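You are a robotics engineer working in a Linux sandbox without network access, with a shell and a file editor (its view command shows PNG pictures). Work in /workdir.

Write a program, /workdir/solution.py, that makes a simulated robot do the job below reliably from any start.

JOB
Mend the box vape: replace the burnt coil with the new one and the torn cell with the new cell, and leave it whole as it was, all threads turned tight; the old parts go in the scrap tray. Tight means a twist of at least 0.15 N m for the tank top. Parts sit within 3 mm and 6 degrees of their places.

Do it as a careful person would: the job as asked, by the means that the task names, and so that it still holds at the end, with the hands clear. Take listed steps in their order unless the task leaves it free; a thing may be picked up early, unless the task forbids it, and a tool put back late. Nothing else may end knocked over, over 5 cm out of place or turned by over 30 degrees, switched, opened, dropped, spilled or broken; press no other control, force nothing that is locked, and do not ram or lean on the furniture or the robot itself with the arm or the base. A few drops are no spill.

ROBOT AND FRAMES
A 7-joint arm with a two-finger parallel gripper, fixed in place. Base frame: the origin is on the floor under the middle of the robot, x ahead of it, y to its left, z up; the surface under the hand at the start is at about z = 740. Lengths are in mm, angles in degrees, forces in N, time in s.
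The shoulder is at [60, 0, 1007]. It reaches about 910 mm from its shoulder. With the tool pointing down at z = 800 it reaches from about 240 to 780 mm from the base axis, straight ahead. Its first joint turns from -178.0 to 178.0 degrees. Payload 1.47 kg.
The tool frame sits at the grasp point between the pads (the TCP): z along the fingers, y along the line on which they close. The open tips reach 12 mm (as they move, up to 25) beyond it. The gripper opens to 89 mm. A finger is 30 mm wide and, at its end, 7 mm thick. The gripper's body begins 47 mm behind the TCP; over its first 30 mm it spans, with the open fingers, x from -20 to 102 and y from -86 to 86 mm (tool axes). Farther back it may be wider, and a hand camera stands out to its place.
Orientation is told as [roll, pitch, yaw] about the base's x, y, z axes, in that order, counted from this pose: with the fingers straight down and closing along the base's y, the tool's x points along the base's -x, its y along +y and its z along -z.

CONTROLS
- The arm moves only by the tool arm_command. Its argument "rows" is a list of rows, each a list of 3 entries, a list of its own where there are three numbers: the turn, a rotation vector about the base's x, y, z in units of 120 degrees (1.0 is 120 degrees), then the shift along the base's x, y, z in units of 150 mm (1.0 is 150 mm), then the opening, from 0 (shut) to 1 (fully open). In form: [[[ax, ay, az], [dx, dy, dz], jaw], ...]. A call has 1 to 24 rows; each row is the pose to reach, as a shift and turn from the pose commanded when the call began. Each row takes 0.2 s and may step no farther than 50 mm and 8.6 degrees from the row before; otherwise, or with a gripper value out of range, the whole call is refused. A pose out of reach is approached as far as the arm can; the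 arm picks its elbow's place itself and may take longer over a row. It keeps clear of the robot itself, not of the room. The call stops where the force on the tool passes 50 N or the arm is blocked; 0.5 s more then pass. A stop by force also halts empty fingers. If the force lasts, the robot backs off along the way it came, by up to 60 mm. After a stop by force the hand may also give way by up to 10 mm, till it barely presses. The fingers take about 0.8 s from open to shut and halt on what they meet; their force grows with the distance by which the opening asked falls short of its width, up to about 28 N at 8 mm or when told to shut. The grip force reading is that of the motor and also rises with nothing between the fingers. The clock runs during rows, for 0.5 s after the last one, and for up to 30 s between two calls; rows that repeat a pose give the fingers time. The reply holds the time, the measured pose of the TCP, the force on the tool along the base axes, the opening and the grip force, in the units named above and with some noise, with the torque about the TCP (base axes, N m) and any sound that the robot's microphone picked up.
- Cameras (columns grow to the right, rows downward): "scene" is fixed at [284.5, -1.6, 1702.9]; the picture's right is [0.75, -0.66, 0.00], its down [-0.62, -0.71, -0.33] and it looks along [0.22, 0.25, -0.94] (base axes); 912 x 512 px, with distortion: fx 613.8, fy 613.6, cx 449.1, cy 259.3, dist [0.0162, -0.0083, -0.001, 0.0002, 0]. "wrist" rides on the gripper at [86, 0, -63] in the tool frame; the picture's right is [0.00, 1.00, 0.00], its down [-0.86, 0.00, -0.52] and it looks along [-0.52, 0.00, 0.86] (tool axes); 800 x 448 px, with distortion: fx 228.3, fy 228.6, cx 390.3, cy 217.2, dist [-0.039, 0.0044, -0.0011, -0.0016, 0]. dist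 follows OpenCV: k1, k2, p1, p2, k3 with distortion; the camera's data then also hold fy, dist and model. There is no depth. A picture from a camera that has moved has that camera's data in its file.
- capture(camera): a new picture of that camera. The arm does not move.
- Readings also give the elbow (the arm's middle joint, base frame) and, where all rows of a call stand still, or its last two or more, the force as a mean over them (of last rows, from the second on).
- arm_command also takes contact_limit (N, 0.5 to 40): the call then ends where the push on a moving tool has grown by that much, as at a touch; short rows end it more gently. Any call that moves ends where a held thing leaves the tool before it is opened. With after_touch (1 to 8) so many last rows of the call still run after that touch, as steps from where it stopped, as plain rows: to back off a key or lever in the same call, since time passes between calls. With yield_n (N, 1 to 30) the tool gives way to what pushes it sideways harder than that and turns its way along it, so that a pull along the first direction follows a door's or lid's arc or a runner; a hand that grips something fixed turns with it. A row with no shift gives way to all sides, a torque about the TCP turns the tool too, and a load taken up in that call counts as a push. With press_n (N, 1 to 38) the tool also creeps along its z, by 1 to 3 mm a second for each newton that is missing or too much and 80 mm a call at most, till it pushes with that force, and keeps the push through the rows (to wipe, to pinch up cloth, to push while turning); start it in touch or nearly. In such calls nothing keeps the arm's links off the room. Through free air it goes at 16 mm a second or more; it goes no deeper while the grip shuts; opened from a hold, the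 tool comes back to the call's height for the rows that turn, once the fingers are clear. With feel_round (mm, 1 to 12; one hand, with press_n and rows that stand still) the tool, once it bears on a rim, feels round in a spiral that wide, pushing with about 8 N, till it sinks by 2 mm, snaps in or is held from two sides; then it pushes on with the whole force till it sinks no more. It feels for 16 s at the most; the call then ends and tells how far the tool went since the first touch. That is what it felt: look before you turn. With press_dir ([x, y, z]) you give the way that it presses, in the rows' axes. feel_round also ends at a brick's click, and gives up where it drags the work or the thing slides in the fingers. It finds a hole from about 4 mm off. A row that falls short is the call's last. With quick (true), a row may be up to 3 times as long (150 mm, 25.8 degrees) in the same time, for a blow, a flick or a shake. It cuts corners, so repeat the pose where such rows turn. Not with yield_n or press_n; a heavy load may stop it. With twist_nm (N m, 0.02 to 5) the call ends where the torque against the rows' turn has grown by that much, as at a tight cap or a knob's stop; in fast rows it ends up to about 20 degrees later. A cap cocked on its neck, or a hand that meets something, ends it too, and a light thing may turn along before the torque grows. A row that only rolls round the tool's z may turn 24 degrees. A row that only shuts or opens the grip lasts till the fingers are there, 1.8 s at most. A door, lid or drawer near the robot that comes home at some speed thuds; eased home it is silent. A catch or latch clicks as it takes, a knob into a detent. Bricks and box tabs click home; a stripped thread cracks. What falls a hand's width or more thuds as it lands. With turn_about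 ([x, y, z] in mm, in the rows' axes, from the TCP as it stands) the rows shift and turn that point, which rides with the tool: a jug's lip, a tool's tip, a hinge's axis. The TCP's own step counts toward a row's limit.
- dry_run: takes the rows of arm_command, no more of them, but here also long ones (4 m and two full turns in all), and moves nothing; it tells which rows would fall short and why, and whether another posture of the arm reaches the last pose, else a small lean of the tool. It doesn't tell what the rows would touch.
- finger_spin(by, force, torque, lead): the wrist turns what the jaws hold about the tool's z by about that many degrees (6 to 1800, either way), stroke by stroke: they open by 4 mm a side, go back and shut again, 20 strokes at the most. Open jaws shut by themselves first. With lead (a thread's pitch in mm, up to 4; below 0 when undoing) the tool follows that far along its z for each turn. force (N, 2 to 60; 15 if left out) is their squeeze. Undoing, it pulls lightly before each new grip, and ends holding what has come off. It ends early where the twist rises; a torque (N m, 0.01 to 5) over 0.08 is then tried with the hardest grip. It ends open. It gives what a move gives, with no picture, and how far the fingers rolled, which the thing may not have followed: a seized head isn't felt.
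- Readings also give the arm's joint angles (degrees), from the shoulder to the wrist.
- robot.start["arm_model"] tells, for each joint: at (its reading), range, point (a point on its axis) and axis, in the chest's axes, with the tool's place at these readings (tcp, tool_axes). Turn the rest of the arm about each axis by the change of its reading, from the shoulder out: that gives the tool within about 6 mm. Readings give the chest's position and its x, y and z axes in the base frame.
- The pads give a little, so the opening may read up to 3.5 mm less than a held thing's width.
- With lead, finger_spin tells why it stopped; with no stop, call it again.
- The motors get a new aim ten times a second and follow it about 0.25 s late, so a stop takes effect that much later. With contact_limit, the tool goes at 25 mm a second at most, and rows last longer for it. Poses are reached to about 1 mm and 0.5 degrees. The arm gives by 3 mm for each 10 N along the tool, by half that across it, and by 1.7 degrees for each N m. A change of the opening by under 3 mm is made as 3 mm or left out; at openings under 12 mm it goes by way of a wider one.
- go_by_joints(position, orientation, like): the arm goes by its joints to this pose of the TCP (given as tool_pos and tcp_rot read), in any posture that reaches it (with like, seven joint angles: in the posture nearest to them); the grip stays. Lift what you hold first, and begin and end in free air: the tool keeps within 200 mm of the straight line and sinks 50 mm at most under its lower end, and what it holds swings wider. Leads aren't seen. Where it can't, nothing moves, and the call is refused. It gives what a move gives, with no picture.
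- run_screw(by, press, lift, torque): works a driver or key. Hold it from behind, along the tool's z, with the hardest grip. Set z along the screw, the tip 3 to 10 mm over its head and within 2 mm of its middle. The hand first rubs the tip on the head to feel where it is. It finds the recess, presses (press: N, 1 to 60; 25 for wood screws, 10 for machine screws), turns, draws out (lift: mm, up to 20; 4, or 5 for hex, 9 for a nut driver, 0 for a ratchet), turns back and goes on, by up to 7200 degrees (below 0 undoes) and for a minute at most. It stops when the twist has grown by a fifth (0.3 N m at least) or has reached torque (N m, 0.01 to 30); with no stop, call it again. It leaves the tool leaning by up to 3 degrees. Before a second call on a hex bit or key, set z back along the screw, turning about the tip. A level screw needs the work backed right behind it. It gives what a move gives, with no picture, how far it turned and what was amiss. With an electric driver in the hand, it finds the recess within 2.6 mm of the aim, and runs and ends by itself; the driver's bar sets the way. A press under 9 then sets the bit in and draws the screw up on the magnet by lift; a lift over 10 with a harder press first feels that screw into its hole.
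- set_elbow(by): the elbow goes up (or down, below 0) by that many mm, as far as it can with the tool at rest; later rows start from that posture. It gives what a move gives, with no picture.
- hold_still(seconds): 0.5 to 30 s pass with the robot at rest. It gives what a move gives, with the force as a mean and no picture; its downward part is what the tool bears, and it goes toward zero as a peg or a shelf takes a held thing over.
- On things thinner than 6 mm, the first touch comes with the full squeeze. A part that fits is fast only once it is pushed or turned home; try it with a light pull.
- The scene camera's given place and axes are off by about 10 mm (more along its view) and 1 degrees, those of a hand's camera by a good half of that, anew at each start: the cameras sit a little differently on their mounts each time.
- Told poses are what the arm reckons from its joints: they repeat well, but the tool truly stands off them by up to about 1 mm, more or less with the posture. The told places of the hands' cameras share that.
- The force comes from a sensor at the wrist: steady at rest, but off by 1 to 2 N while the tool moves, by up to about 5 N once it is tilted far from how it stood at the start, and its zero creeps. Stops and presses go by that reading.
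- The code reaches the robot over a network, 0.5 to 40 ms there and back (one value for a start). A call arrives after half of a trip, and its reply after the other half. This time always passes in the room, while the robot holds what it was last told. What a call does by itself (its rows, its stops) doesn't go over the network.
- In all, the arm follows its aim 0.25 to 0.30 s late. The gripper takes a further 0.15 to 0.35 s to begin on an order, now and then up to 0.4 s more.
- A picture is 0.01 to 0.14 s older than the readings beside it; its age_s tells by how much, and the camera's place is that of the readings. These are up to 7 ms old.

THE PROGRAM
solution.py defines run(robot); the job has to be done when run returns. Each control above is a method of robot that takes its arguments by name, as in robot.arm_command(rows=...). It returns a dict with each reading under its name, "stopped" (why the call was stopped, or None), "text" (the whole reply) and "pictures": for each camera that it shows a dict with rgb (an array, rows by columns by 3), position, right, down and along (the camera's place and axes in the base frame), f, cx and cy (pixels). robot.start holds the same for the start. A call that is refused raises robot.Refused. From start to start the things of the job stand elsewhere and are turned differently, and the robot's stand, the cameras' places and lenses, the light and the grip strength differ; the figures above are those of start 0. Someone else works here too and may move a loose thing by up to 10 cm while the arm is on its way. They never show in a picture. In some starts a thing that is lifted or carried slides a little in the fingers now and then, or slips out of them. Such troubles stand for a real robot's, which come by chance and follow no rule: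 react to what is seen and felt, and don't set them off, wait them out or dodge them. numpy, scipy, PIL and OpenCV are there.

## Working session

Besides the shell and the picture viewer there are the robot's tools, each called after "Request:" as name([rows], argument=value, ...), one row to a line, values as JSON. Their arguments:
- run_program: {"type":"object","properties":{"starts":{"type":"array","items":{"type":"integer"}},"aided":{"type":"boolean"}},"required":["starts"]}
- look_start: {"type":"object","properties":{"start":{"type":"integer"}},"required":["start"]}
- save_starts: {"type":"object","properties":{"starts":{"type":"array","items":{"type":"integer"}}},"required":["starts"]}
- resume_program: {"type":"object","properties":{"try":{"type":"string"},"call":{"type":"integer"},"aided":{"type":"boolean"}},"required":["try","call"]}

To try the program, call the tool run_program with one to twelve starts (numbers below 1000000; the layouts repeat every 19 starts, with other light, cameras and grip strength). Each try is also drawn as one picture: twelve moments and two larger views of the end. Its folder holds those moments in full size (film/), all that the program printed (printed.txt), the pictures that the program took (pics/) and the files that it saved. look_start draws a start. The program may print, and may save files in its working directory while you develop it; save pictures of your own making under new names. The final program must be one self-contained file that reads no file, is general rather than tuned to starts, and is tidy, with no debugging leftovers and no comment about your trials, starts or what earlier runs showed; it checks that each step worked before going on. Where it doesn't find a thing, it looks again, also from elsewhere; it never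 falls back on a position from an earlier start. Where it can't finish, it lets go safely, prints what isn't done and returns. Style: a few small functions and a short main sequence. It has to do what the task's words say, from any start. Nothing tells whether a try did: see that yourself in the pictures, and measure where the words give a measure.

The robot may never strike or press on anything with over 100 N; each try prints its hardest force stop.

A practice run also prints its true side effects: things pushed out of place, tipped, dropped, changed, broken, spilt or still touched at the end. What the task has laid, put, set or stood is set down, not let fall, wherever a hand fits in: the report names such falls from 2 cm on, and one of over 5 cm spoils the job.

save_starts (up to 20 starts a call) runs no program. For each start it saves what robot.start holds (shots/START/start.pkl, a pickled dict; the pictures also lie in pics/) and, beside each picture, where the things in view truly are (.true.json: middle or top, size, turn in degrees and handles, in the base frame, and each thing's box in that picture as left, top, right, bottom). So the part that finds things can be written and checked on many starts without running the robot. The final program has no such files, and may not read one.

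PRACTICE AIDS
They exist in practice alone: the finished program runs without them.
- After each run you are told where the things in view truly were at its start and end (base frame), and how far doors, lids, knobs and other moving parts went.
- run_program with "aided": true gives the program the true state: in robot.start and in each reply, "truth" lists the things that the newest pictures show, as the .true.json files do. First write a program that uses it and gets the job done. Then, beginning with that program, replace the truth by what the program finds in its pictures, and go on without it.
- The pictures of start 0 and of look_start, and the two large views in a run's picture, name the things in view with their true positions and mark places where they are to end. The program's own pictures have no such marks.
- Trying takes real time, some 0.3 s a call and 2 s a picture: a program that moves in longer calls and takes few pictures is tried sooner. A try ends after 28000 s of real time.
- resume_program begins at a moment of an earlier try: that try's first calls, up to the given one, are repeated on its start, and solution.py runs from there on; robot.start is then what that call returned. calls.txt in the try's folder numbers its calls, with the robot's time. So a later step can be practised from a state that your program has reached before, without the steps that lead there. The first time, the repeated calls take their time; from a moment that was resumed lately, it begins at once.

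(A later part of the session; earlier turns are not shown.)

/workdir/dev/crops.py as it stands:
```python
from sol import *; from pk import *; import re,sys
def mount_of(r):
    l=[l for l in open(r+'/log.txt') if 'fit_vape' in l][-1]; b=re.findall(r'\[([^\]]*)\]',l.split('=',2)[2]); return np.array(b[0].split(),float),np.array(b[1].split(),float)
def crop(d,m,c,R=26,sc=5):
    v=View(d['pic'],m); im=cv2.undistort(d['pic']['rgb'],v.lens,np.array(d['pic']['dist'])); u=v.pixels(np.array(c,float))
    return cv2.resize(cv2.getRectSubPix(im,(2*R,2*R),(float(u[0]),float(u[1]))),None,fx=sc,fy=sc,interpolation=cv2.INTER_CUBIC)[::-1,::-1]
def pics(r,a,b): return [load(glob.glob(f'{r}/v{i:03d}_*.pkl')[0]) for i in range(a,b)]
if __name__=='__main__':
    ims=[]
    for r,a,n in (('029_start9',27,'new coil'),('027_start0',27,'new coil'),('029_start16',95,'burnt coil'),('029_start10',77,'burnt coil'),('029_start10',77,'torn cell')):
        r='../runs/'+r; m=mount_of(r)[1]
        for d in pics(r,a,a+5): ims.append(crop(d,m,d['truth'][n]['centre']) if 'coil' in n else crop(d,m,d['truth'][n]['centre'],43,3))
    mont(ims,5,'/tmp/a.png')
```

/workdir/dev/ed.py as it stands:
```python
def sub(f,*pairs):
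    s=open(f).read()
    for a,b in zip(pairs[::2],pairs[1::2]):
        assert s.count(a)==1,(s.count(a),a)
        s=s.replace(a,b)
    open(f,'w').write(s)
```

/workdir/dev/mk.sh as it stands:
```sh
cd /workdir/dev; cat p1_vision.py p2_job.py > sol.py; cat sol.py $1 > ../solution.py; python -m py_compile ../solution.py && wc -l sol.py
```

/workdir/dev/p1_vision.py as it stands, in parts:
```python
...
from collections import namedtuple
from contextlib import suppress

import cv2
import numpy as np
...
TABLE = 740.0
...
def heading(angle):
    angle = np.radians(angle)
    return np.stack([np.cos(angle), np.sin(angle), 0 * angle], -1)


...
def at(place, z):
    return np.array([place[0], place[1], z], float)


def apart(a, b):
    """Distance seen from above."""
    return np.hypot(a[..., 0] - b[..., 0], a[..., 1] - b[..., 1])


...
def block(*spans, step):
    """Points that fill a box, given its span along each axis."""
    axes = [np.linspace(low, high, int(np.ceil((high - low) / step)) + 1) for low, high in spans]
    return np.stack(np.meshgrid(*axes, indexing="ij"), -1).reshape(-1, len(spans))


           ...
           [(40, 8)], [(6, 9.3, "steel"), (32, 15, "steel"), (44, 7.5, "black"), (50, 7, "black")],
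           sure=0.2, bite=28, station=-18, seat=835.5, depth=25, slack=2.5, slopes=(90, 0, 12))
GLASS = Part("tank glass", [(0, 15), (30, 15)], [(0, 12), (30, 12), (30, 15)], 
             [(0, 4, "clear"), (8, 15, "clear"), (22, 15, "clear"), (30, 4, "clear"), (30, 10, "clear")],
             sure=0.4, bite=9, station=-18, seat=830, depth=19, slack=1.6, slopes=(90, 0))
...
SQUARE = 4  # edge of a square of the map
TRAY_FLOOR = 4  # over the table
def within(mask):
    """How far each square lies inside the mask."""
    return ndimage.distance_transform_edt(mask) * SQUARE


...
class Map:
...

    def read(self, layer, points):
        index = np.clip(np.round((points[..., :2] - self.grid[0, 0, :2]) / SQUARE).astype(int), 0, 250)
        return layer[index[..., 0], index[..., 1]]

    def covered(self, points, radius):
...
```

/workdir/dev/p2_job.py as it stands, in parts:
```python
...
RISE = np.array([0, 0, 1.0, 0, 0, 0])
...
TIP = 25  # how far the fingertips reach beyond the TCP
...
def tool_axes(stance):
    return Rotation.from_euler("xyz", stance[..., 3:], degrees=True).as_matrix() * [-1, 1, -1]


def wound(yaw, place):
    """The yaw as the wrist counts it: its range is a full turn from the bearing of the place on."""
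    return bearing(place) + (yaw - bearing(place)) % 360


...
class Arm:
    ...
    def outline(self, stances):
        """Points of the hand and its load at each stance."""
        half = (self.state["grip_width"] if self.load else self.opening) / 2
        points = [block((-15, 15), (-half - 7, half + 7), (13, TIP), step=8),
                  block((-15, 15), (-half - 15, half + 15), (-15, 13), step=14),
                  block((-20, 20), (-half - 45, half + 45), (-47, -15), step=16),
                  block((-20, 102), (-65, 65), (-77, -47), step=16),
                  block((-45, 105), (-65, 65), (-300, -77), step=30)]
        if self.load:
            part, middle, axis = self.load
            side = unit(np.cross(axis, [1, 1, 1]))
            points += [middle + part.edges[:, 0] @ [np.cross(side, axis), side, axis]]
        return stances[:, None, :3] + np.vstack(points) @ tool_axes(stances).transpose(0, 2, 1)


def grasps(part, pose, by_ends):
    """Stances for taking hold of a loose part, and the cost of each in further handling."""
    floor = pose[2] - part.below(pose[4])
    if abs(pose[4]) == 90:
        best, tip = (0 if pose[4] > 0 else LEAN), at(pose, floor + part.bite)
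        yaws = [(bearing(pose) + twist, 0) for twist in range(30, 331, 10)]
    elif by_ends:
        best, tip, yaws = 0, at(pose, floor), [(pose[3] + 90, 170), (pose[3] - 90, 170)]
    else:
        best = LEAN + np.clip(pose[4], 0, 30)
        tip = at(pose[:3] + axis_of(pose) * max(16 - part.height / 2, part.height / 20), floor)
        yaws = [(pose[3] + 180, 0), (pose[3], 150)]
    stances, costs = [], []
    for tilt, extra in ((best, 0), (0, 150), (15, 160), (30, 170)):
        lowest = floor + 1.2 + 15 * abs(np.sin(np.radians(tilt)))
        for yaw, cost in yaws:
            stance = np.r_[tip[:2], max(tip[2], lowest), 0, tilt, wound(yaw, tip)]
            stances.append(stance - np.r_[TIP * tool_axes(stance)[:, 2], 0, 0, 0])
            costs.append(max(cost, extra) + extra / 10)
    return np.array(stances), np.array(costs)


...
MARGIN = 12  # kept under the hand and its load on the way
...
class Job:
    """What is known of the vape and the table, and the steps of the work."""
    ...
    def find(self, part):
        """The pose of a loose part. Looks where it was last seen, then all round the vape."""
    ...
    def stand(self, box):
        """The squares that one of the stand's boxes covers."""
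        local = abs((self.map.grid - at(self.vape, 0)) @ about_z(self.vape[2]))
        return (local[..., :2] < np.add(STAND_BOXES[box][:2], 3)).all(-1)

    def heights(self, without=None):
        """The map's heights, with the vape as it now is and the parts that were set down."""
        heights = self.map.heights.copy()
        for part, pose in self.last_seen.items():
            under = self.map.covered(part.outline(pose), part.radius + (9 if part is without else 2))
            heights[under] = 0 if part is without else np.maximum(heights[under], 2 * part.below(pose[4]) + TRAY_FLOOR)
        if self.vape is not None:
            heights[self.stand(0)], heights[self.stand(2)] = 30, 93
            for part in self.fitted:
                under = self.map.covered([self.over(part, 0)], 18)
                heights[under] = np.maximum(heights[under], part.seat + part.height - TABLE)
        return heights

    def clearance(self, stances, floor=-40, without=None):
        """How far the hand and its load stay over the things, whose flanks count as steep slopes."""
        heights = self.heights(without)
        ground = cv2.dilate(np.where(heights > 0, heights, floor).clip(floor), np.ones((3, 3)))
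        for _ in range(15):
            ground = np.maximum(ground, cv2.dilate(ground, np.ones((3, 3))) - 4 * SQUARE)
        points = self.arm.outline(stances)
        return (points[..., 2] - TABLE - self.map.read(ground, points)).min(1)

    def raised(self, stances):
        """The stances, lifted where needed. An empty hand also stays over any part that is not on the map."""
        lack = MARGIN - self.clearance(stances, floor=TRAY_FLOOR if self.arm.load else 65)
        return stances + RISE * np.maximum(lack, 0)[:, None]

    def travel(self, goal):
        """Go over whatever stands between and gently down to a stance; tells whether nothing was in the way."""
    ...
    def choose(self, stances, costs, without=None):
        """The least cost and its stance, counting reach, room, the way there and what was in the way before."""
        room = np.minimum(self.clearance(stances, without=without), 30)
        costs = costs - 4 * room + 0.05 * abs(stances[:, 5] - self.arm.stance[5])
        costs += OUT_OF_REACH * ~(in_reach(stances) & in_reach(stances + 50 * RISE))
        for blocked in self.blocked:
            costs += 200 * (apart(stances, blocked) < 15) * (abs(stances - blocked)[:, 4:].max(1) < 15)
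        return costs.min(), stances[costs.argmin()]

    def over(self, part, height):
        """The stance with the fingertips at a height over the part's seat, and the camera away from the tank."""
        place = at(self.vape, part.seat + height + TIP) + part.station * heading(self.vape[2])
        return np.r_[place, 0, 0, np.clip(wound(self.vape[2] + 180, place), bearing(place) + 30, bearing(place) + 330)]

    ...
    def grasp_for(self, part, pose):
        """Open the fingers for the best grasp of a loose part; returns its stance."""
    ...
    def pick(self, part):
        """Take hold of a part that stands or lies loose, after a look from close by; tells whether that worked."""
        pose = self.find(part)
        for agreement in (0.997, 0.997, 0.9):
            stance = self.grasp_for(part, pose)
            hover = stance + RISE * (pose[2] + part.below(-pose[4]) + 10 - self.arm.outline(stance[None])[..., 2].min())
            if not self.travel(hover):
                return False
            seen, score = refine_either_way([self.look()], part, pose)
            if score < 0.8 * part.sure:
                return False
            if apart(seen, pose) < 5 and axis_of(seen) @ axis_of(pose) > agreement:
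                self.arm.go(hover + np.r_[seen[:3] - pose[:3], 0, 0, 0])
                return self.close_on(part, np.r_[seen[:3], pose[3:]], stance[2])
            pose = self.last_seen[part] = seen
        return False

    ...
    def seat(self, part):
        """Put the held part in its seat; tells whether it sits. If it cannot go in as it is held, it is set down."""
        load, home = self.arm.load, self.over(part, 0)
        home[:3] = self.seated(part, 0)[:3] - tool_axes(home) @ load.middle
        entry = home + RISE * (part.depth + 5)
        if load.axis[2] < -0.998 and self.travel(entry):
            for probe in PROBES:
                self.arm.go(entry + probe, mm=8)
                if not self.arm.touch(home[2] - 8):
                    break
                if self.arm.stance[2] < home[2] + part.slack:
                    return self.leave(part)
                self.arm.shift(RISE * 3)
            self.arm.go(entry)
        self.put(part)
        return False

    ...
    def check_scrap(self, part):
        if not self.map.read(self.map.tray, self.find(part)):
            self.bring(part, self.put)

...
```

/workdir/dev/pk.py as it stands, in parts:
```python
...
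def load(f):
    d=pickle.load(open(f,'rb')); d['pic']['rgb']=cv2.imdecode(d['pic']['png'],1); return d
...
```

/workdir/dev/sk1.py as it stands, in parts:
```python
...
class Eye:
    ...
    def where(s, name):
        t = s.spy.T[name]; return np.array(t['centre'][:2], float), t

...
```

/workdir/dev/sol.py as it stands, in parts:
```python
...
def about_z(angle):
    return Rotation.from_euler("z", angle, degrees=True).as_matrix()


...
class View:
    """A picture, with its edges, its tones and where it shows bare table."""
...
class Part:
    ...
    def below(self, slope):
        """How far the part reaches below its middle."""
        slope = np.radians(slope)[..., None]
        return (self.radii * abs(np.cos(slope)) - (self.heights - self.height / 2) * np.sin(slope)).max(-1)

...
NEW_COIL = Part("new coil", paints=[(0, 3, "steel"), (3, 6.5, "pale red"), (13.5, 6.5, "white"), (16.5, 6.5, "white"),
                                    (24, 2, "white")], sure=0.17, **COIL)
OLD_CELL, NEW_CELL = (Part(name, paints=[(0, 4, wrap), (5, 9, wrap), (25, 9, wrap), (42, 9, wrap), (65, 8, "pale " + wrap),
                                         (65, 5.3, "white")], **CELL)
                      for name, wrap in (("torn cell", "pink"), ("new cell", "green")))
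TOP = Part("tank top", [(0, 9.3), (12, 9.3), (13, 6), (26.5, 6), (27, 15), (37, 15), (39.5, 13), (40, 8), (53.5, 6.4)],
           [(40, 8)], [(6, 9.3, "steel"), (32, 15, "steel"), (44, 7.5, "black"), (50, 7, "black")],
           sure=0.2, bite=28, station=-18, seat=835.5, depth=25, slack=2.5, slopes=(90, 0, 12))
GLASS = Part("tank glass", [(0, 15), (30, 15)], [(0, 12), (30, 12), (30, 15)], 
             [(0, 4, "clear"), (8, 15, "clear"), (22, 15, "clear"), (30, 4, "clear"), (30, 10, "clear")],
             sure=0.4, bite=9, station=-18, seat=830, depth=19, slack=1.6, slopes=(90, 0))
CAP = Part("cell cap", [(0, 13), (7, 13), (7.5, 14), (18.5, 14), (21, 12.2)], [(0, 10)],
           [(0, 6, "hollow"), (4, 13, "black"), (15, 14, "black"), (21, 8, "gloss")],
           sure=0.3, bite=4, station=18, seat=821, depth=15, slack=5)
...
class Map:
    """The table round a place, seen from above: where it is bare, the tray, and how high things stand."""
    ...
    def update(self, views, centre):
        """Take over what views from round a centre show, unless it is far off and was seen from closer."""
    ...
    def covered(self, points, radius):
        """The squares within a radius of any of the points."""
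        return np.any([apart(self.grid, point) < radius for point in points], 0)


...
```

Request:
run_program(starts=[53], aided=true)

```text
start 53: the program ran to its end; ended at 1042 s after 449 calls; force stops 0; side effects: none; picture: runs/036_start53/film.png
truly, at the start (base frame, mm): new coil middle [514.0, 381.0, 752.0], turned -148.0 degrees; tank glass middle [620.0, 193.0, 845.0], turned -90.0 degrees; new cell middle [597.0, 434.0, 772.0], turned -14.0 degrees; tank top middle [620.0, 193.0, 853.0], turned -90.0 degrees; drip tip middle [620.0, 193.0, 878.0], turned -90.0 degrees; cell cap middle [620.0, 157.0, 831.0], turned -90.0 degrees; scrap top [610.0, -15.0, 744.0], turned -90.0 degrees; box vape middle [620.0, 175.0, 790.0], turned -90.0 degrees; spares holder middle [590.0, 345.0, 753.0], turned -90.0 degrees
truly, at the end (base frame, mm): new coil middle [514.0, 381.0, 752.0], turned -148.0 degrees; tank glass middle [620.0, 192.0, 845.0], turned -90.0 degrees; new cell middle [597.0, 434.0, 772.0], turned -14.0 degrees; tank top middle [620.0, 192.0, 853.0], turned -90.0 degrees; drip tip middle [620.0, 192.0, 878.0], turned -90.0 degrees; cell cap middle [620.0, 156.0, 831.0], turned -90.0 degrees; scrap top [610.0, -15.0, 744.0], turned -90.0 degrees; box vape middle [620.0, 174.0, 790.0], turned -90.0 degrees; spares holder middle [590.0, 345.0, 753.0], turned -90.0 degrees; vape leaflet middle [834.0, 149.0, 873.0], turned -80.0 degrees; scrap tray middle [610.0, -15.0, 750.0], turned -90.0 degrees; thumb nut middle [660.0, -190.0, 747.0], turned -90.0 degrees; thumb nut middle [720.0, -190.0, 747.0], turned -90.0 degrees
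30.1 -93. ] [-0.03, -0.08, -0.04]
(-52, -30) True [ -50.8  -30.8 -101.4] [-0.07, -0.1, -0.02]
(-60, -30) True [ -60.1  -30.2 -101.4] [-0.08, -0.09, -0.04]
(-68, -30) False [ -68.1  -30.6 -114.7] [-0.05, -0.13, -0.02]
(-76, -30) False [ -76.6  -29.5 -115.4] [-0.03, -0.12, -0.02]
(-36, -55) True [-35.6 -55.9 -92.8] [-0.1, -0.14, -0.02]
(-44, -55) False [ -44.6  -55.1 -113.2] [-0.02, -0.18, -0.01]
(-52, -55) False [ -51.8  -54.8 -114.6] [-0.06, -0.15, 0.0]
(-60, -55) False [ -60.1  -54.7 -114.2] [-0.01, -0.14, -0.01]
(-68, -55) False [ -68.4  -53.8 -115.2] [-0.06, -0.15, -0.02]
(-76, -55) True [ -76.2  -55.7 -113. ] [-0.05, -0.09, -0.02]
(36, 0) True [ 36.4   0.8 -60.2] [-0.07, -0.1, -0.02]
(44, 0) True [  44.8   -0.7 -104.7] [-0.11, -0.11, -0.03]
(52, 0) True [  52.4    0.  -100.1] [-0.07, -0.18, -0.02]
(60, 0) True [ 60.3   0.8 -93.3] [-0.05, -0.16, -0.03]
(70, 0) True [ 70.2  -0.  -76. ] [-0.08, -0.13, 0.0]
(80, 0) True [ 80.2   0.1 -70.4] [-0.08, -0.15, -0.01]
(95, 0) True [ 96.2   0.  -65.1] [-0.06, -0.12, 0.0]
(110, 0) True [110.1   1.2 -80.2] [-0.08, -0.17, -0.02]
(36, 30) True [ 36.8  29.6 -60.1] [-0.07, -0.18, -0.02]
(44, 30) True [ 43.1  30.1 -93. ] [-0.07, -0.13, -0.01]
(52, 30) True [  52.1   31.1 -111.8] [-0.03, -0.11, 0.01]
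(60, 30) True [  60.1   30.3 -111.1] [-0.14, -0.14, -0.05]
(70, 30) True [  69.5   29.9 -110.8] [-0.07, -0.13, -0.04]
(80, 30) False [  79.8   30.  -115. ] [-0.04, -0.14, -0.01]
(95, 30) True [  94.4   30.7 -106.1] [-0.01, -0.11, 0.0]
(110, 30) True [110.6  30.2 -85.4] [-0.06, -0.09, 0.0]
(36, 55) True [ 36.1  55.6 -79.4] [-0.06, -0.05, -0.03]
(44, 55) True [  43.2   54.9 -114. ] [-0.02, -0.1, 0.0]
(52, 55) False [  51.6   54.7 -114.4] [-0.04, -0.12, -0.01]
(60, 55) False [  60.1   54.8 -115. ] [-0.06, -0.13, -0.02]
(70, 55) False [  69.7   55.2 -115.7] [-0.07, -0.13, 0.0]
(80, 55) True [  80.1   55.8 -109.5] [-0.01, -0.13, 0.0]
(95, 55) True [ 95.4  56.  -90.5] [-0.02, -0.09, 0.0]
(110, 55) True [110.8  56.9 -69.8] [0.01, -0.12, -0.01]
(36, -55) True [ 36.1 -55.  -93.1] [0.01, -0.1, 0.02]
(0, 60) True [ -0.4  60.4 -34.5] [-0.02, -0.13, -0.01]
(0, 70) True [ -0.5  70.2 -41.5] [0.01, -0.13, -0.02]
(0, 80) True [  0.   81.3 -59. ] [-0.01, -0.11, -0.01]
(0, 90) True [   0.4   91.1 -112.4] [-0.01, -0.07, 0.0]
(0, -60) True [  0.2 -60.2 -34.5] [-0.02, -0.1, -0.01]
(0, -70) True [ -0.6 -70.6 -42.1] [-0.05, -0.1, -0.02]
(0, -80) True [ -0.  -80.3 -58. ] [-0.03, -0.07, -0.01]
(0, -90) True [  -0.6  -90.5 -111.9] [0.01, -0.15, -0.01]
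```

```bash
cd /workdir && head -32 runs/036_start53/printed.txt; ls runs/036_start53/film | head -20
```

```text
(-36, 0) True [-36.1   0.  -81.2] [-0.09, 0.08, -0.02]
(-44, 0) True [-44.8  -1.  -81.3] [-0.04, 0.01, -0.01]
(-52, 0) True [-51.9  -0.5 -81.1] [-0.05, -0.01, -0.03]
(-60, 0) True [-61.5   0.7 -82. ] [-0.08, -0.01, 0.0]
(-68, 0) True [-68.7   0.2 -96.4] [-0.08, 0.0, -0.02]
(-76, 0) False [ -76.3   -0.2 -114. ] [0.02, -0.05, -0.02]
(-36, 30) True [-36.6  30.5 -92.7] [-0.05, 0.01, -0.02]
(-44, 30) True [-46.   30.8 -97.3] [0.0, -0.04, -0.02]
(-52, 30) True [ -52.8   30.1 -101.5] [-0.03, -0.02, -0.04]
(-60, 30) False [ -60.1   29.5 -114.6] [-0.02, -0.04, -0.04]
(-68, 30) True [ -68.9   30.1 -109.6] [0.01, -0.05, -0.04]
(-76, 30) True [ -75.8   29.7 -104.2] [-0.01, -0.06, -0.02]
(-36, 55) True [-37.   55.5 -95.4] [0.0, -0.12, 0.0]
(-44, 55) False [ -43.2   54.8 -115.6] [-0.04, -0.06, -0.02]
(-52, 55) True [ -52.5   55.3 -112.1] [0.02, -0.27, -0.03]
(-60, 55) True [ -60.2   54.7 -104.4] [0.02, -0.12, -0.03]
(-68, 55) True [-68.6  55.4 -94. ] [-0.01, -0.11, -0.03]
(-76, 55) True [-76.4  56.  -89.6] [0.04, -0.21, -0.01]
(-36, -30) True [-36.9 -28.9 -82.5] [-0.09, -0.09, -0.05]
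(-44, -30) True [-45.  -30.1 -93. ] [-0.03, -0.08, -0.04]
(-52, -30) True [ -50.8  -30.8 -101.4] [-0.07, -0.1, -0.02]
(-60, -30) True [ -60.1  -30.2 -101.4] [-0.08, -0.09, -0.04]
(-68, -30) False [ -68.1  -30.6 -114.7] [-0.05, -0.13, -0.02]
(-76, -30) False [ -76.6  -29.5 -115.4] [-0.03, -0.12, -0.02]
(-36, -55) True [-35.6 -55.9 -92.8] [-0.1, -0.14, -0.02]
(-44, -55) False [ -44.6  -55.1 -113.2] [-0.02, -0.18, -0.01]
(-52, -55) False [ -51.8  -54.8 -114.6] [-0.06, -0.15, 0.0]
(-60, -55) False [ -60.1  -54.7 -114.2] [-0.01, -0.14, -0.01]
(-68, -55) False [ -68.4  -53.8 -115.2] [-0.06, -0.15, -0.02]
(-76, -55) True [ -76.2  -55.7 -113. ] [-0.05, -0.09, -0.02]
(36, 0) True [ 36.4   0.8 -60.2] [-0.07, -0.1, -0.02]
(44, 0) True [  44.8   -0.7 -104.7] [-0.11, -0.11, -0.03]
00_0s.png
01_32s.png
02_71s.png
03_118s.png
04_169s.png
05_247s.png
06_340s.png
07_475s.png
08_657s.png
09_769s.png
10_902s.png
11_1042s.png
```

```bash
cd /workdir/dev && cp p2_job.py p2_035.py && python - <<'E'
from ed import sub
sub('p1_vision.py','seat=835.5, depth=25, slack=2.5','seat=835.5, depth=25, slack=9',
'''(30, 15)], 
''','''(30, 15)],
''',
'''    def read(self, layer, points):
        index = np.clip(np.round((points[..., :2] - self.grid[0, 0, :2]) / SQUARE).astype(int), 0, 250)
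        return layer[index[..., 0], index[..., 1]]
''','''    def squares(self, points):
        """The row and the column under each point."""
        index = np.clip(np.round((points[..., :2] - self.grid[0, 0, :2]) / SQUARE).astype(int), 0, 250)
        return index[..., 0], index[..., 1]
''')
sub('p2_job.py',
'block((-45, 105), (-65, 65), (-300, -77), step=30)','block((-58, 105), (-65, 65), (-300, -77), step=28)',
'''    for tilt, extra in ((best, 0), (0, 150), (15, 160), (30, 170)):
        lowest = floor + 1.2 + 15 * abs(np.sin(np.radians(tilt)))
        for yaw, cost in yaws:
            stance = np.r_[tip[:2], max(tip[2], lowest), 0, tilt, wound(yaw, tip)]
            stances.append(stance - np.r_[TIP * tool_axes(stance)[:, 2], 0, 0, 0])
            costs.append(max(cost, extra) + extra / 10)
''','''    for tilt, extra in ((best, 0), (0, 150), (15, 160), (-15, 160), (30, 170), (-28, 180)):
        lowest = floor + 1.2 + 15 * abs(np.sin(np.radians(tilt)))
        for (yaw, cost), aside in product(yaws, (0, -9, 9)):
            stance = np.r_[at(tip + aside * heading(yaw), max(tip[2], lowest)), 0, tilt, wound(yaw, tip)]
            stances.append(stance - np.r_[TIP * tool_axes(stance)[:, 2], 0, 0, 0])
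            costs.append(max(cost, extra, 170 * (aside != 0)) + extra / 10 + 6 * abs(aside))
''',
'''    def clearance(self, stances, floor=-40, without=None):
        """How far the hand and its load stay over the things, whose flanks count as steep slopes."""
        heights = self.heights(without)
        ground = cv2.dilate(np.where(heights > 0, heights, floor).clip(floor), np.ones((3, 3)))
        for _ in range(15):
            ground = np.maximum(ground, cv2.dilate(ground, np.ones((3, 3))) - 4 * SQUARE)
        points = self.arm.outline(stances)
        return (points[..., 2] - TABLE - self.map.read(ground, points)).min(1)

    def raised(self, stances):
        """The stances, lifted where needed. An empty hand also stays over any part that is not on the map."""
        lack = MARGIN - self.clearance(stances, floor=TRAY_FLOOR if self.arm.load else 65)
        return stances + RISE * np.maximum(lack, 0)[:, None]
''','''    def room(self, stances, without):
        """How far the hand and its load stay to the side of all that is higher; below 0 where they meet it."""
        heights, points = self.heights(without), self.arm.outline(stances)
        gaps = np.dstack([within(heights <= level) - within(heights > level) for level in range(0, 300, 6)])
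        levels = np.clip((points[..., 2] - TABLE) // 6 - 1, 0, 49).astype(int)
        return gaps[(*self.map.squares(points), levels)].min(1)

    def raised(self, stances):
        """The stances, lifted over the things, whose flanks count as steep slopes.

        An empty hand also stays over any part that is not on the map.
        """
        ground = cv2.dilate(self.heights().clip(TRAY_FLOOR if self.arm.load else 65), np.ones((3, 3)))
        for _ in range(15):
            ground = np.maximum(ground, cv2.dilate(ground, np.ones((3, 3))) - 4 * SQUARE)
        points = self.arm.outline(stances)
        lack = (TABLE + MARGIN + ground[self.map.squares(points)] - points[..., 2]).max(1)
        return stances + RISE * np.maximum(lack, 0)[:, None]
''',
'''        room = np.minimum(self.clearance(stances, without=without), 30)
        costs = costs - 4 * room + 0.05 * abs(stances[:, 5] - self.arm.stance[5])
''','''        tight = 16 - np.minimum(self.room(stances, without), 16)
        costs = costs + 14 * tight + 0.05 * abs(stances[:, 5] - self.arm.stance[5])
''',
'''            costs += 200 * (apart(stances, blocked) < 15) * (abs(stances - blocked)[:, 4:].max(1) < 15)
''','''            costs += 300 * (apart(stances, blocked) < 7) * (abs(stances - blocked)[:, 4:] < [10, 25]).all(1)
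''',
'''            if score < 0.8 * part.sure:
                return False
''','''            if score < 0.8 * part.sure:  # moved, or hidden from this side
                self.blocked.append(hover)
                return False
''',
"if load.axis[2] < -0.998 and self.travel(entry):","if load.axis[2] < -0.998 and abs(load.middle[0]) < 4 and self.travel(entry):",
"self.map.read(self.map.tray, self.find(part))","self.map.tray[self.map.squares(self.find(part))]",
)
sub('p1_vision.py','from contextlib import suppress\n','from contextlib import suppress\nfrom itertools import product\n')
E
grep -n "map.read\|clearance" p2_job.py; sh mk.sh spy.py
```

```text
1042 sol.py
```

```bash
cd /workdir/dev && cat > t10.py <<'E'
from crops import *
import time
def job_of(r,first):
    vape,m=mount_of(r); ds=pics(r,first,first+5); d=ds[-1]
    class R: start=dict(tool_pos=d['pos'],tcp_rot=d['rot'],grip_width=88)
    j=Job(R); j.vape,j.mount=vape,m; j.views=[View(d['pic'],m) for d in ds]; j.map=Map(vape); j.map.update(j.views,at(vape,740))
    j.arm.grip=lambda o:setattr(j.arm,'opening',o)
    return j,ds
if __name__=='__main__':
    j,ds=job_of('../runs/'+sys.argv[1],2); print(j.vape)
    F=about_z(j.vape[2])
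    for part,slope,hd in ((CAP,90,0),(NEW_COIL,90,0),(NEW_COIL,0,0),(NEW_CELL,0,0),(GLASS,0,90),(TOP,12,0)):
        for x,gap in ((-43,11),(-18,1),(-18,12),(20,1),(20,25)):
          for side in (1,-1):
            ext=part.radius if slope==90 or hd==0 else part.height/2
            p=np.r_[at(j.vape,740+part.below(slope))+F@[x,side*(27+ext+gap),0],j.vape[2]+hd,slope]
            j.last_seen={part:p}; t=time.time()
            try: s=j.grasp_for(part,p)
            except Trouble as e: print(part.name,slope,x,side,gap,e); continue
            tip=s[:3]+TIP*tool_axes(s)[:,2]
            print(f'{part.name:10s} slope {slope} x {x} side {side} gap {gap}: tilt {s[4]:.0f} yaw-rel {(s[5]-j.vape[2]-side*90+180)%360-180:.0f} off {((tip-p[:3])@F).round()[:2]} open {j.arm.opening} room {j.room(s[None],part)[0]:.0f} {time.time()-t:.1f}s')
E
python t10.py 035_start53
```

```text
[620.  174.8 -90.2]
cell cap   slope 90 x -43 side 1 gap 11: tilt 0 yaw-rel -22 off [0. 0.] open 42.0 room -16 0.5s
cell cap   slope 90 x -43 side -1 gap 11: tilt -28 yaw-rel 171 off [-1. -9.] open 42.0 room 14 0.4s
cell cap   slope 90 x -18 side 1 gap 1: tilt 0 yaw-rel -24 off [0. 0.] open 42.0 room -20 0.4s
cell cap   slope 90 x -18 side -1 gap 1: tilt 0 yaw-rel 169 off [0. 0.] open 42.0 room -12 0.4s
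cell cap   slope 90 x -18 side 1 gap 12: tilt 0 yaw-rel -24 off [0. 0.] open 42.0 room -20 0.4s
cell cap   slope 90 x -18 side -1 gap 12: tilt -15 yaw-rel 169 off [-2. -9.] open 42.0 room 12 0.4s
cell cap   slope 90 x 20 side 1 gap 1: tilt 0 yaw-rel -27 off [0. 0.] open 42.0 room -16 0.4s
cell cap   slope 90 x 20 side -1 gap 1: tilt 0 yaw-rel 165 off [0. 0.] open 42.0 room -16 0.4s
cell cap   slope 90 x 20 side 1 gap 25: tilt 0 yaw-rel -17 off [0. 0.] open 42.0 room -20 0.4s
cell cap   slope 90 x 20 side -1 gap 25: tilt -15 yaw-rel 166 off [-2. -9.] open 42.0 room 16 0.4s
new coil   slope 90 x -43 side 1 gap 11: tilt 0 yaw-rel -172 off [0. 0.] open 27.0 room -9 0.4s
new coil   slope 90 x -43 side -1 gap 11: tilt 0 yaw-rel 151 off [0. 0.] open 27.0 room -8 0.4s
new coil   slope 90 x -18 side 1 gap 1: tilt 0 yaw-rel 177 off [0. 0.] open 27.0 room -16 0.4s
new coil   slope 90 x -18 side -1 gap 1: tilt 0 yaw-rel 168 off [0. 0.] open 27.0 room -16 0.4s
new coil   slope 90 x -18 side 1 gap 12: tilt 0 yaw-rel -174 off [0. 0.] open 27.0 room -6 0.4s
new coil   slope 90 x -18 side -1 gap 12: tilt 0 yaw-rel 169 off [0. 0.] open 27.0 room -9 0.4s
new coil   slope 90 x 20 side 1 gap 1: tilt 0 yaw-rel 173 off [0. 0.] open 27.0 room -16 0.4s
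new coil   slope 90 x 20 side -1 gap 1: tilt 0 yaw-rel 5 off [0. 0.] open 27.0 room -16 0.5s
new coil   slope 90 x 20 side 1 gap 25: tilt 0 yaw-rel -167 off [0. 0.] open 27.0 room -11 0.4s
new coil   slope 90 x 20 side -1 gap 25: tilt 0 yaw-rel 166 off [0. 0.] open 27.0 room -4 0.4s
new coil   slope 0 x -43 side 1 gap 11: tilt -19 yaw-rel 90 off [ 4. -0.] open 27.0 room -20 0.6s
new coil   slope 0 x -43 side -1 gap 11: tilt -19 yaw-rel -90 off [ 4. -0.] open 27.0 room -20 0.6s
new coil   slope 0 x -18 side 1 gap 1: tilt -19 yaw-rel 90 off [ 4. -0.] open 27.0 room -28 0.6s
new coil   slope 0 x -18 side -1 gap 1: tilt 30 yaw-rel 0 off [0. 0.] open 38.0 room -12 0.5s
new coil   slope 0 x -18 side 1 gap 12: tilt -19 yaw-rel 90 off [ 4. -0.] open 27.0 room -20 0.6s
new coil   slope 0 x -18 side -1 gap 12: tilt -19 yaw-rel -90 off [ 4. -0.] open 27.0 room -20 0.6s
new coil   slope 0 x 20 side 1 gap 1: tilt -19 yaw-rel 90 off [ 4. -0.] open 27.0 room -28 0.6s
new coil   slope 0 x 20 side -1 gap 1: tilt -19 yaw-rel -90 off [ 4. -0.] open 27.0 room -24 0.5s
new coil   slope 0 x 20 side 1 gap 25: tilt -19 yaw-rel 90 off [ 4. -0.] open 27.0 room -20 0.6s
new coil   slope 0 x 20 side -1 gap 25: tilt -19 yaw-rel -90 off [ 4. -0.] open 27.0 room -20 0.6s
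new cell   slope 0 x -43 side 1 gap 11: tilt -19 yaw-rel 90 off [3. 0.] open 32.0 room -20 0.6s
new cell   slope 0 x -43 side -1 gap 11: tilt -19 yaw-rel -90 off [3. 0.] open 32.0 room -20 0.6s
new cell   slope 0 x -18 side 1 gap 1: tilt -19 yaw-rel 90 off [3. 0.] open 32.0 room -28 0.6s
new cell   slope 0 x -18 side -1 gap 1: tilt 30 yaw-rel 0 off [0. 0.] open 79.0 room -13 0.6s
new cell   slope 0 x -18 side 1 gap 12: tilt -19 yaw-rel 90 off [3. 0.] open 32.0 room -16 0.6s
new cell   slope 0 x -18 side -1 gap 12: tilt -19 yaw-rel -90 off [3. 0.] open 32.0 room -16 0.6s
new cell   slope 0 x 20 side 1 gap 1: tilt -19 yaw-rel 90 off [3. 0.] open 32.0 room -28 0.6s
new cell   slope 0 x 20 side -1 gap 1: tilt -19 yaw-rel -90 off [3. 0.] open 32.0 room -24 0.6s
new cell   slope 0 x 20 side 1 gap 25: tilt -19 yaw-rel 90 off [3. 0.] open 32.0 room -20 0.6s
new cell   slope 0 x 20 side -1 gap 25: tilt -19 yaw-rel -90 off [3. 0.] open 32.0 room -20 0.6s
tank glass slope 0 x -43 side 1 gap 11: tilt 15 yaw-rel -180 off [-0. 11.] open 44.0 room -12 0.6s
tank glass slope 0 x -43 side -1 gap 11: tilt -19 yaw-rel 0 off [-0.  2.] open 44.0 room -20 0.6s
tank glass slope 0 x -18 side 1 gap 1: tilt 15 yaw-rel -180 off [-0.  2.] open 44.0 room -20 0.6s
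tank glass slope 0 x -18 side -1 gap 1: tilt -19 yaw-rel 0 off [-0.  2.] open 44.0 room -20 0.6s
tank glass slope 0 x -18 side 1 gap 12: tilt 15 yaw-rel -180 off [-0. 11.] open 44.0 room -12 0.6s
tank glass slope 0 x -18 side -1 gap 12: tilt -19 yaw-rel 0 off [-0.  2.] open 44.0 room -20 0.6s
tank glass slope 0 x 20 side 1 gap 1: tilt 15 yaw-rel -180 off [-0.  2.] open 44.0 room -20 0.6s
tank glass slope 0 x 20 side -1 gap 1: tilt -19 yaw-rel 0 off [-0.  2.] open 44.0 room -20 0.6s
tank glass slope 0 x 20 side 1 gap 25: tilt 15 yaw-rel -180 off [-0.  2.] open 44.0 room -14 0.5s
tank glass slope 0 x 20 side -1 gap 25: tilt 30 yaw-rel 0 off [-0. -7.] open 44.0 room 8 0.6s
tank top   slope 12 x -43 side 1 gap 11: tilt -7 yaw-rel 90 off [ 3. -0.] open 44.0 room -28 0.6s
tank top   slope 12 x -43 side -1 gap 11: tilt -7 yaw-rel -90 off [ 3. -0.] open 44.0 room -20 0.6s
tank top   slope 12 x -18 side 1 gap 1: tilt -7 yaw-rel 90 off [ 3. -0.] open 44.0 room -28 0.6s
tank top   slope 12 x -18 side -1 gap 1: tilt 30 yaw-rel 0 off [0. 0.] open 67.5 room -13 0.6s
tank top   slope 12 x -18 side 1 gap 12: tilt -7 yaw-rel 90 off [ 3. -0.] open 44.0 room -22 0.6s
tank top   slope 12 x -18 side -1 gap 12: tilt -7 yaw-rel -90 off [ 3. -0.] open 44.0 room -20 0.6s
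tank top   slope 12 x 20 side 1 gap 1: tilt -7 yaw-rel 90 off [ 3. -0.] open 44.0 room -28 0.6s
tank top   slope 12 x 20 side -1 gap 1: tilt -7 yaw-rel -90 off [ 3. -0.] open 44.0 room -24 0.6s
tank top   slope 12 x 20 side 1 gap 25: tilt 15 yaw-rel -180 off [0. 0.] open 67.5 room -14 0.6s
tank top   slope 12 x 20 side -1 gap 25: tilt 30 yaw-rel 0 off [-0. -9.] open 67.5 room 8 0.6s
```

```bash
cd /workdir/dev && python - <<'E'
from ed import sub
sub('p2_job.py',
'''    def heights(self, without=None):
        """The map's heights, with the vape as it now is and the parts that were set down."""
''','''    def vape_heights(self):
        """The heights of the stand and of the vape as it now is."""
        heights = 30 * self.stand(0) + 63 * self.stand(2)
        for part in self.fitted:
            under = self.map.covered([self.over(part, 0)], 18)
            heights[under] = np.maximum(heights[under], part.seat + part.height - TABLE)
        return heights

    def heights(self, without=None):
        """The map's heights, with the vape and the parts that were set down."""
''',
'''        if self.vape is not None:
            heights[self.stand(0)], heights[self.stand(2)] = 30, 93
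            for part in self.fitted:
                under = self.map.covered([self.over(part, 0)], 18)
                heights[under] = np.maximum(heights[under], part.seat + part.height - TABLE)
        return heights

    def room(self, stances, without):
        """How far the hand and its load stay to the side of all that is higher; below 0 where they meet it."""
        heights, points = self.heights(without), self.arm.outline(stances)
''','''        return heights if self.vape is None else np.where(self.stand(0), self.vape_heights(), heights)

    def room(self, points, heights):
        """How far each set of points stays to the side of all that is higher; below 0 where it meets that."""
''',
'''        tight = 16 - np.minimum(self.room(stances, without), 16)
        costs = costs + 14 * tight + 0.05 * abs(stances[:, 5] - self.arm.stance[5])
''','''        points = self.arm.outline(stances)
        costs = costs + 0.05 * abs(stances[:, 5] - self.arm.stance[5])
        costs += 14 * np.maximum(16 - self.room(points, self.heights(without)), 0)
        costs += 80 * np.maximum(-self.room(points, self.vape_heights()), 0)
''')
sub('t10.py',"room {j.room(s[None],part)[0]:.0f}","room {j.room(j.arm.outline(s[None]),j.heights(part))[0]:.0f} {j.room(j.arm.outline(s[None]),j.vape_heights())[0]:.0f}")
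E
sh mk.sh spy.py; python t10.py 035_start53
```

```text
1046 sol.py
[620.  174.8 -90.2]
cell cap   slope 90 x -43 side 1 gap 11: tilt 15 yaw-rel -152 off [0. 0.] open 42.0 room -12 -12 0.7s
cell cap   slope 90 x -43 side -1 gap 11: tilt -28 yaw-rel 171 off [-1. -9.] open 42.0 room 14 18 0.7s
cell cap   slope 90 x -18 side 1 gap 1: tilt 0 yaw-rel -174 off [0. 0.] open 42.0 room -51 -8 0.7s
cell cap   slope 90 x -18 side -1 gap 1: tilt -15 yaw-rel 169 off [-2. -9.] open 42.0 room -4 4 0.7s
cell cap   slope 90 x -18 side 1 gap 12: tilt 0 yaw-rel -174 off [ 1. -9.] open 42.0 room -54 -6 0.7s
cell cap   slope 90 x -18 side -1 gap 12: tilt -15 yaw-rel 169 off [-2. -9.] open 42.0 room 12 16 0.7s
cell cap   slope 90 x 20 side 1 gap 1: tilt -15 yaw-rel -177 off [-1.  9.] open 42.0 room -82 4 0.7s
cell cap   slope 90 x 20 side -1 gap 1: tilt -28 yaw-rel 165 off [-2. -9.] open 42.0 room -4 4 0.7s
cell cap   slope 90 x 20 side 1 gap 25: tilt -28 yaw-rel 103 off [9. 2.] open 42.0 room -34 4 0.7s
cell cap   slope 90 x 20 side -1 gap 25: tilt -15 yaw-rel 166 off [-2. -9.] open 42.0 room 16 20 0.7s
new coil   slope 90 x -43 side 1 gap 11: tilt 0 yaw-rel 178 off [0. 0.] open 27.0 room -16 -4 0.7s
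new coil   slope 90 x -43 side -1 gap 11: tilt -28 yaw-rel 161 off [-3. -9.] open 27.0 room 9 11 0.7s
new coil   slope 90 x -18 side 1 gap 1: tilt 0 yaw-rel 177 off [1. 9.] open 27.0 room -11 -4 0.7s
new coil   slope 90 x -18 side -1 gap 1: tilt -28 yaw-rel 168 off [-2. -9.] open 27.0 room -6 -4 0.7s
new coil   slope 90 x -18 side 1 gap 12: tilt 0 yaw-rel 176 off [0. 0.] open 27.0 room -14 -4 0.7s
new coil   slope 90 x -18 side -1 gap 12: tilt -15 yaw-rel 169 off [-2. -9.] open 27.0 room 4 8 0.7s
new coil   slope 90 x 20 side 1 gap 1: tilt 0 yaw-rel -177 off [-1.  9.] open 27.0 room -8 -8 0.7s
new coil   slope 90 x 20 side -1 gap 1: tilt -28 yaw-rel 165 off [-2. -9.] open 27.0 room -11 -8 0.7s
new coil   slope 90 x 20 side 1 gap 25: tilt 0 yaw-rel -167 off [0. 0.] open 27.0 room -11 -4 0.7s
new coil   slope 90 x 20 side -1 gap 25: tilt -15 yaw-rel 166 off [-2. -9.] open 27.0 room 12 12 0.7s
new coil   slope 0 x -43 side 1 gap 11: tilt -28 yaw-rel -90 off [-5. -0.] open 27.0 room -37 -12 1.1s
new coil   slope 0 x -43 side -1 gap 11: tilt 30 yaw-rel -90 off [-5. -0.] open 27.0 room -16 -12 1.0s
new coil   slope 0 x -18 side 1 gap 1: tilt 0 yaw-rel -180 off [0. 9.] open 38.0 room -57 -8 1.1s
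new coil   slope 0 x -18 side -1 gap 1: tilt 30 yaw-rel 0 off [0. 0.] open 38.0 room -12 -12 1.0s
new coil   slope 0 x -18 side 1 gap 12: tilt -15 yaw-rel -180 off [0. 0.] open 38.0 room -84 4 0.9s
new coil   slope 0 x -18 side -1 gap 12: tilt 30 yaw-rel 0 off [-0. -9.] open 38.0 room -11 -11 1.0s
new coil   slope 0 x 20 side 1 gap 1: tilt 0 yaw-rel -180 off [0. 9.] open 38.0 room -49 -8 1.0s
new coil   slope 0 x 20 side -1 gap 1: tilt 0 yaw-rel 0 off [0. 0.] open 38.0 room -16 -12 1.0s
new coil   slope 0 x 20 side 1 gap 25: tilt -28 yaw-rel 90 off [13. -0.] open 27.0 room -12 -4 1.0s
new coil   slope 0 x 20 side -1 gap 25: tilt 30 yaw-rel 0 off [-0. -9.] open 38.0 room -4 -4 1.0s
new cell   slope 0 x -43 side 1 gap 11: tilt -19 yaw-rel -90 off [-6.  0.] open 32.0 room -37 -12 1.0s
new cell   slope 0 x -43 side -1 gap 11: tilt -19 yaw-rel 90 off [-6.  0.] open 32.0 room -16 -12 1.0s
new cell   slope 0 x -18 side 1 gap 1: tilt -15 yaw-rel -180 off [0. 9.] open 79.0 room -88 4 1.0s
new cell   slope 0 x -18 side -1 gap 1: tilt 30 yaw-rel 0 off [0. 0.] open 79.0 room -13 -13 1.0s
new cell   slope 0 x -18 side 1 gap 12: tilt -19 yaw-rel 90 off [3. 0.] open 32.0 room -16 -16 1.0s
new cell   slope 0 x -18 side -1 gap 12: tilt 30 yaw-rel 0 off [0. 0.] open 79.0 room -11 -11 1.0s
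new cell   slope 0 x 20 side 1 gap 1: tilt 0 yaw-rel -180 off [0. 9.] open 79.0 room -53 -8 1.0s
new cell   slope 0 x 20 side -1 gap 1: tilt 0 yaw-rel 0 off [0. 0.] open 79.0 room -16 -16 1.0s
new cell   slope 0 x 20 side 1 gap 25: tilt -28 yaw-rel 90 off [12.  0.] open 32.0 room -13 -8 1.0s
new cell   slope 0 x 20 side -1 gap 25: tilt 30 yaw-rel 0 off [-0. -9.] open 79.0 room -4 -4 1.0s
tank glass slope 0 x -43 side 1 gap 11: tilt 15 yaw-rel -180 off [-0. 11.] open 44.0 room -12 -12 0.9s
tank glass slope 0 x -43 side -1 gap 11: tilt -28 yaw-rel 90 off [-9.  0.] open 44.0 room -28 -8 1.0s
tank glass slope 0 x -18 side 1 gap 1: tilt 0 yaw-rel -180 off [-0.  2.] open 44.0 room -61 -8 1.0s
tank glass slope 0 x -18 side -1 gap 1: tilt 30 yaw-rel 0 off [-0.  2.] open 44.0 room -11 -11 1.0s
tank glass slope 0 x -18 side 1 gap 12: tilt 15 yaw-rel -180 off [-0. 11.] open 44.0 room -12 -12 1.0s
tank glass slope 0 x -18 side -1 gap 12: tilt 30 yaw-rel 0 off [-0. -7.] open 44.0 room -9 -9 1.0s
tank glass slope 0 x 20 side 1 gap 1: tilt -15 yaw-rel -180 off [-0. 11.] open 44.0 room -84 8 0.9s
tank glass slope 0 x 20 side -1 gap 1: tilt 30 yaw-rel 0 off [-0.  2.] open 44.0 room -16 -16 1.0s
tank glass slope 0 x 20 side 1 gap 25: tilt -28 yaw-rel 90 off [ 9. -0.] open 44.0 room -24 -8 1.1s
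tank glass slope 0 x 20 side -1 gap 25: tilt 30 yaw-rel 0 off [-0. -7.] open 44.0 room 8 8 1.0s
tank top   slope 12 x -43 side 1 gap 11: tilt 0 yaw-rel -180 off [-0. -9.] open 67.5 room -67 -6 1.0s
tank top   slope 12 x -43 side -1 gap 11: tilt 30 yaw-rel 0 off [-0. -9.] open 67.5 room -11 -11 0.9s
tank top   slope 12 x -18 side 1 gap 1: tilt 0 yaw-rel -180 off [0. 0.] open 67.5 room -57 -8 1.0s
tank top   slope 12 x -18 side -1 gap 1: tilt 0 yaw-rel 0 off [0. 9.] open 67.5 room -13 -12 1.0s
tank top   slope 12 x -18 side 1 gap 12: tilt 15 yaw-rel -180 off [0. 9.] open 67.5 room -12 -12 1.0s
tank top   slope 12 x -18 side -1 gap 12: tilt 30 yaw-rel 0 off [-0. -9.] open 67.5 room -6 -6 1.0s
tank top   slope 12 x 20 side 1 gap 1: tilt -15 yaw-rel -180 off [0. 9.] open 67.5 room -84 8 1.0s
tank top   slope 12 x 20 side -1 gap 1: tilt 0 yaw-rel 0 off [0. 9.] open 67.5 room -13 -12 1.0s
tank top   slope 12 x 20 side 1 gap 25: tilt -28 yaw-rel 90 off [12. -0.] open 44.0 room -24 -8 1.0s
tank top   slope 12 x 20 side -1 gap 25: tilt 30 yaw-rel 0 off [-0. -9.] open 67.5 room 8 8 1.0s
```

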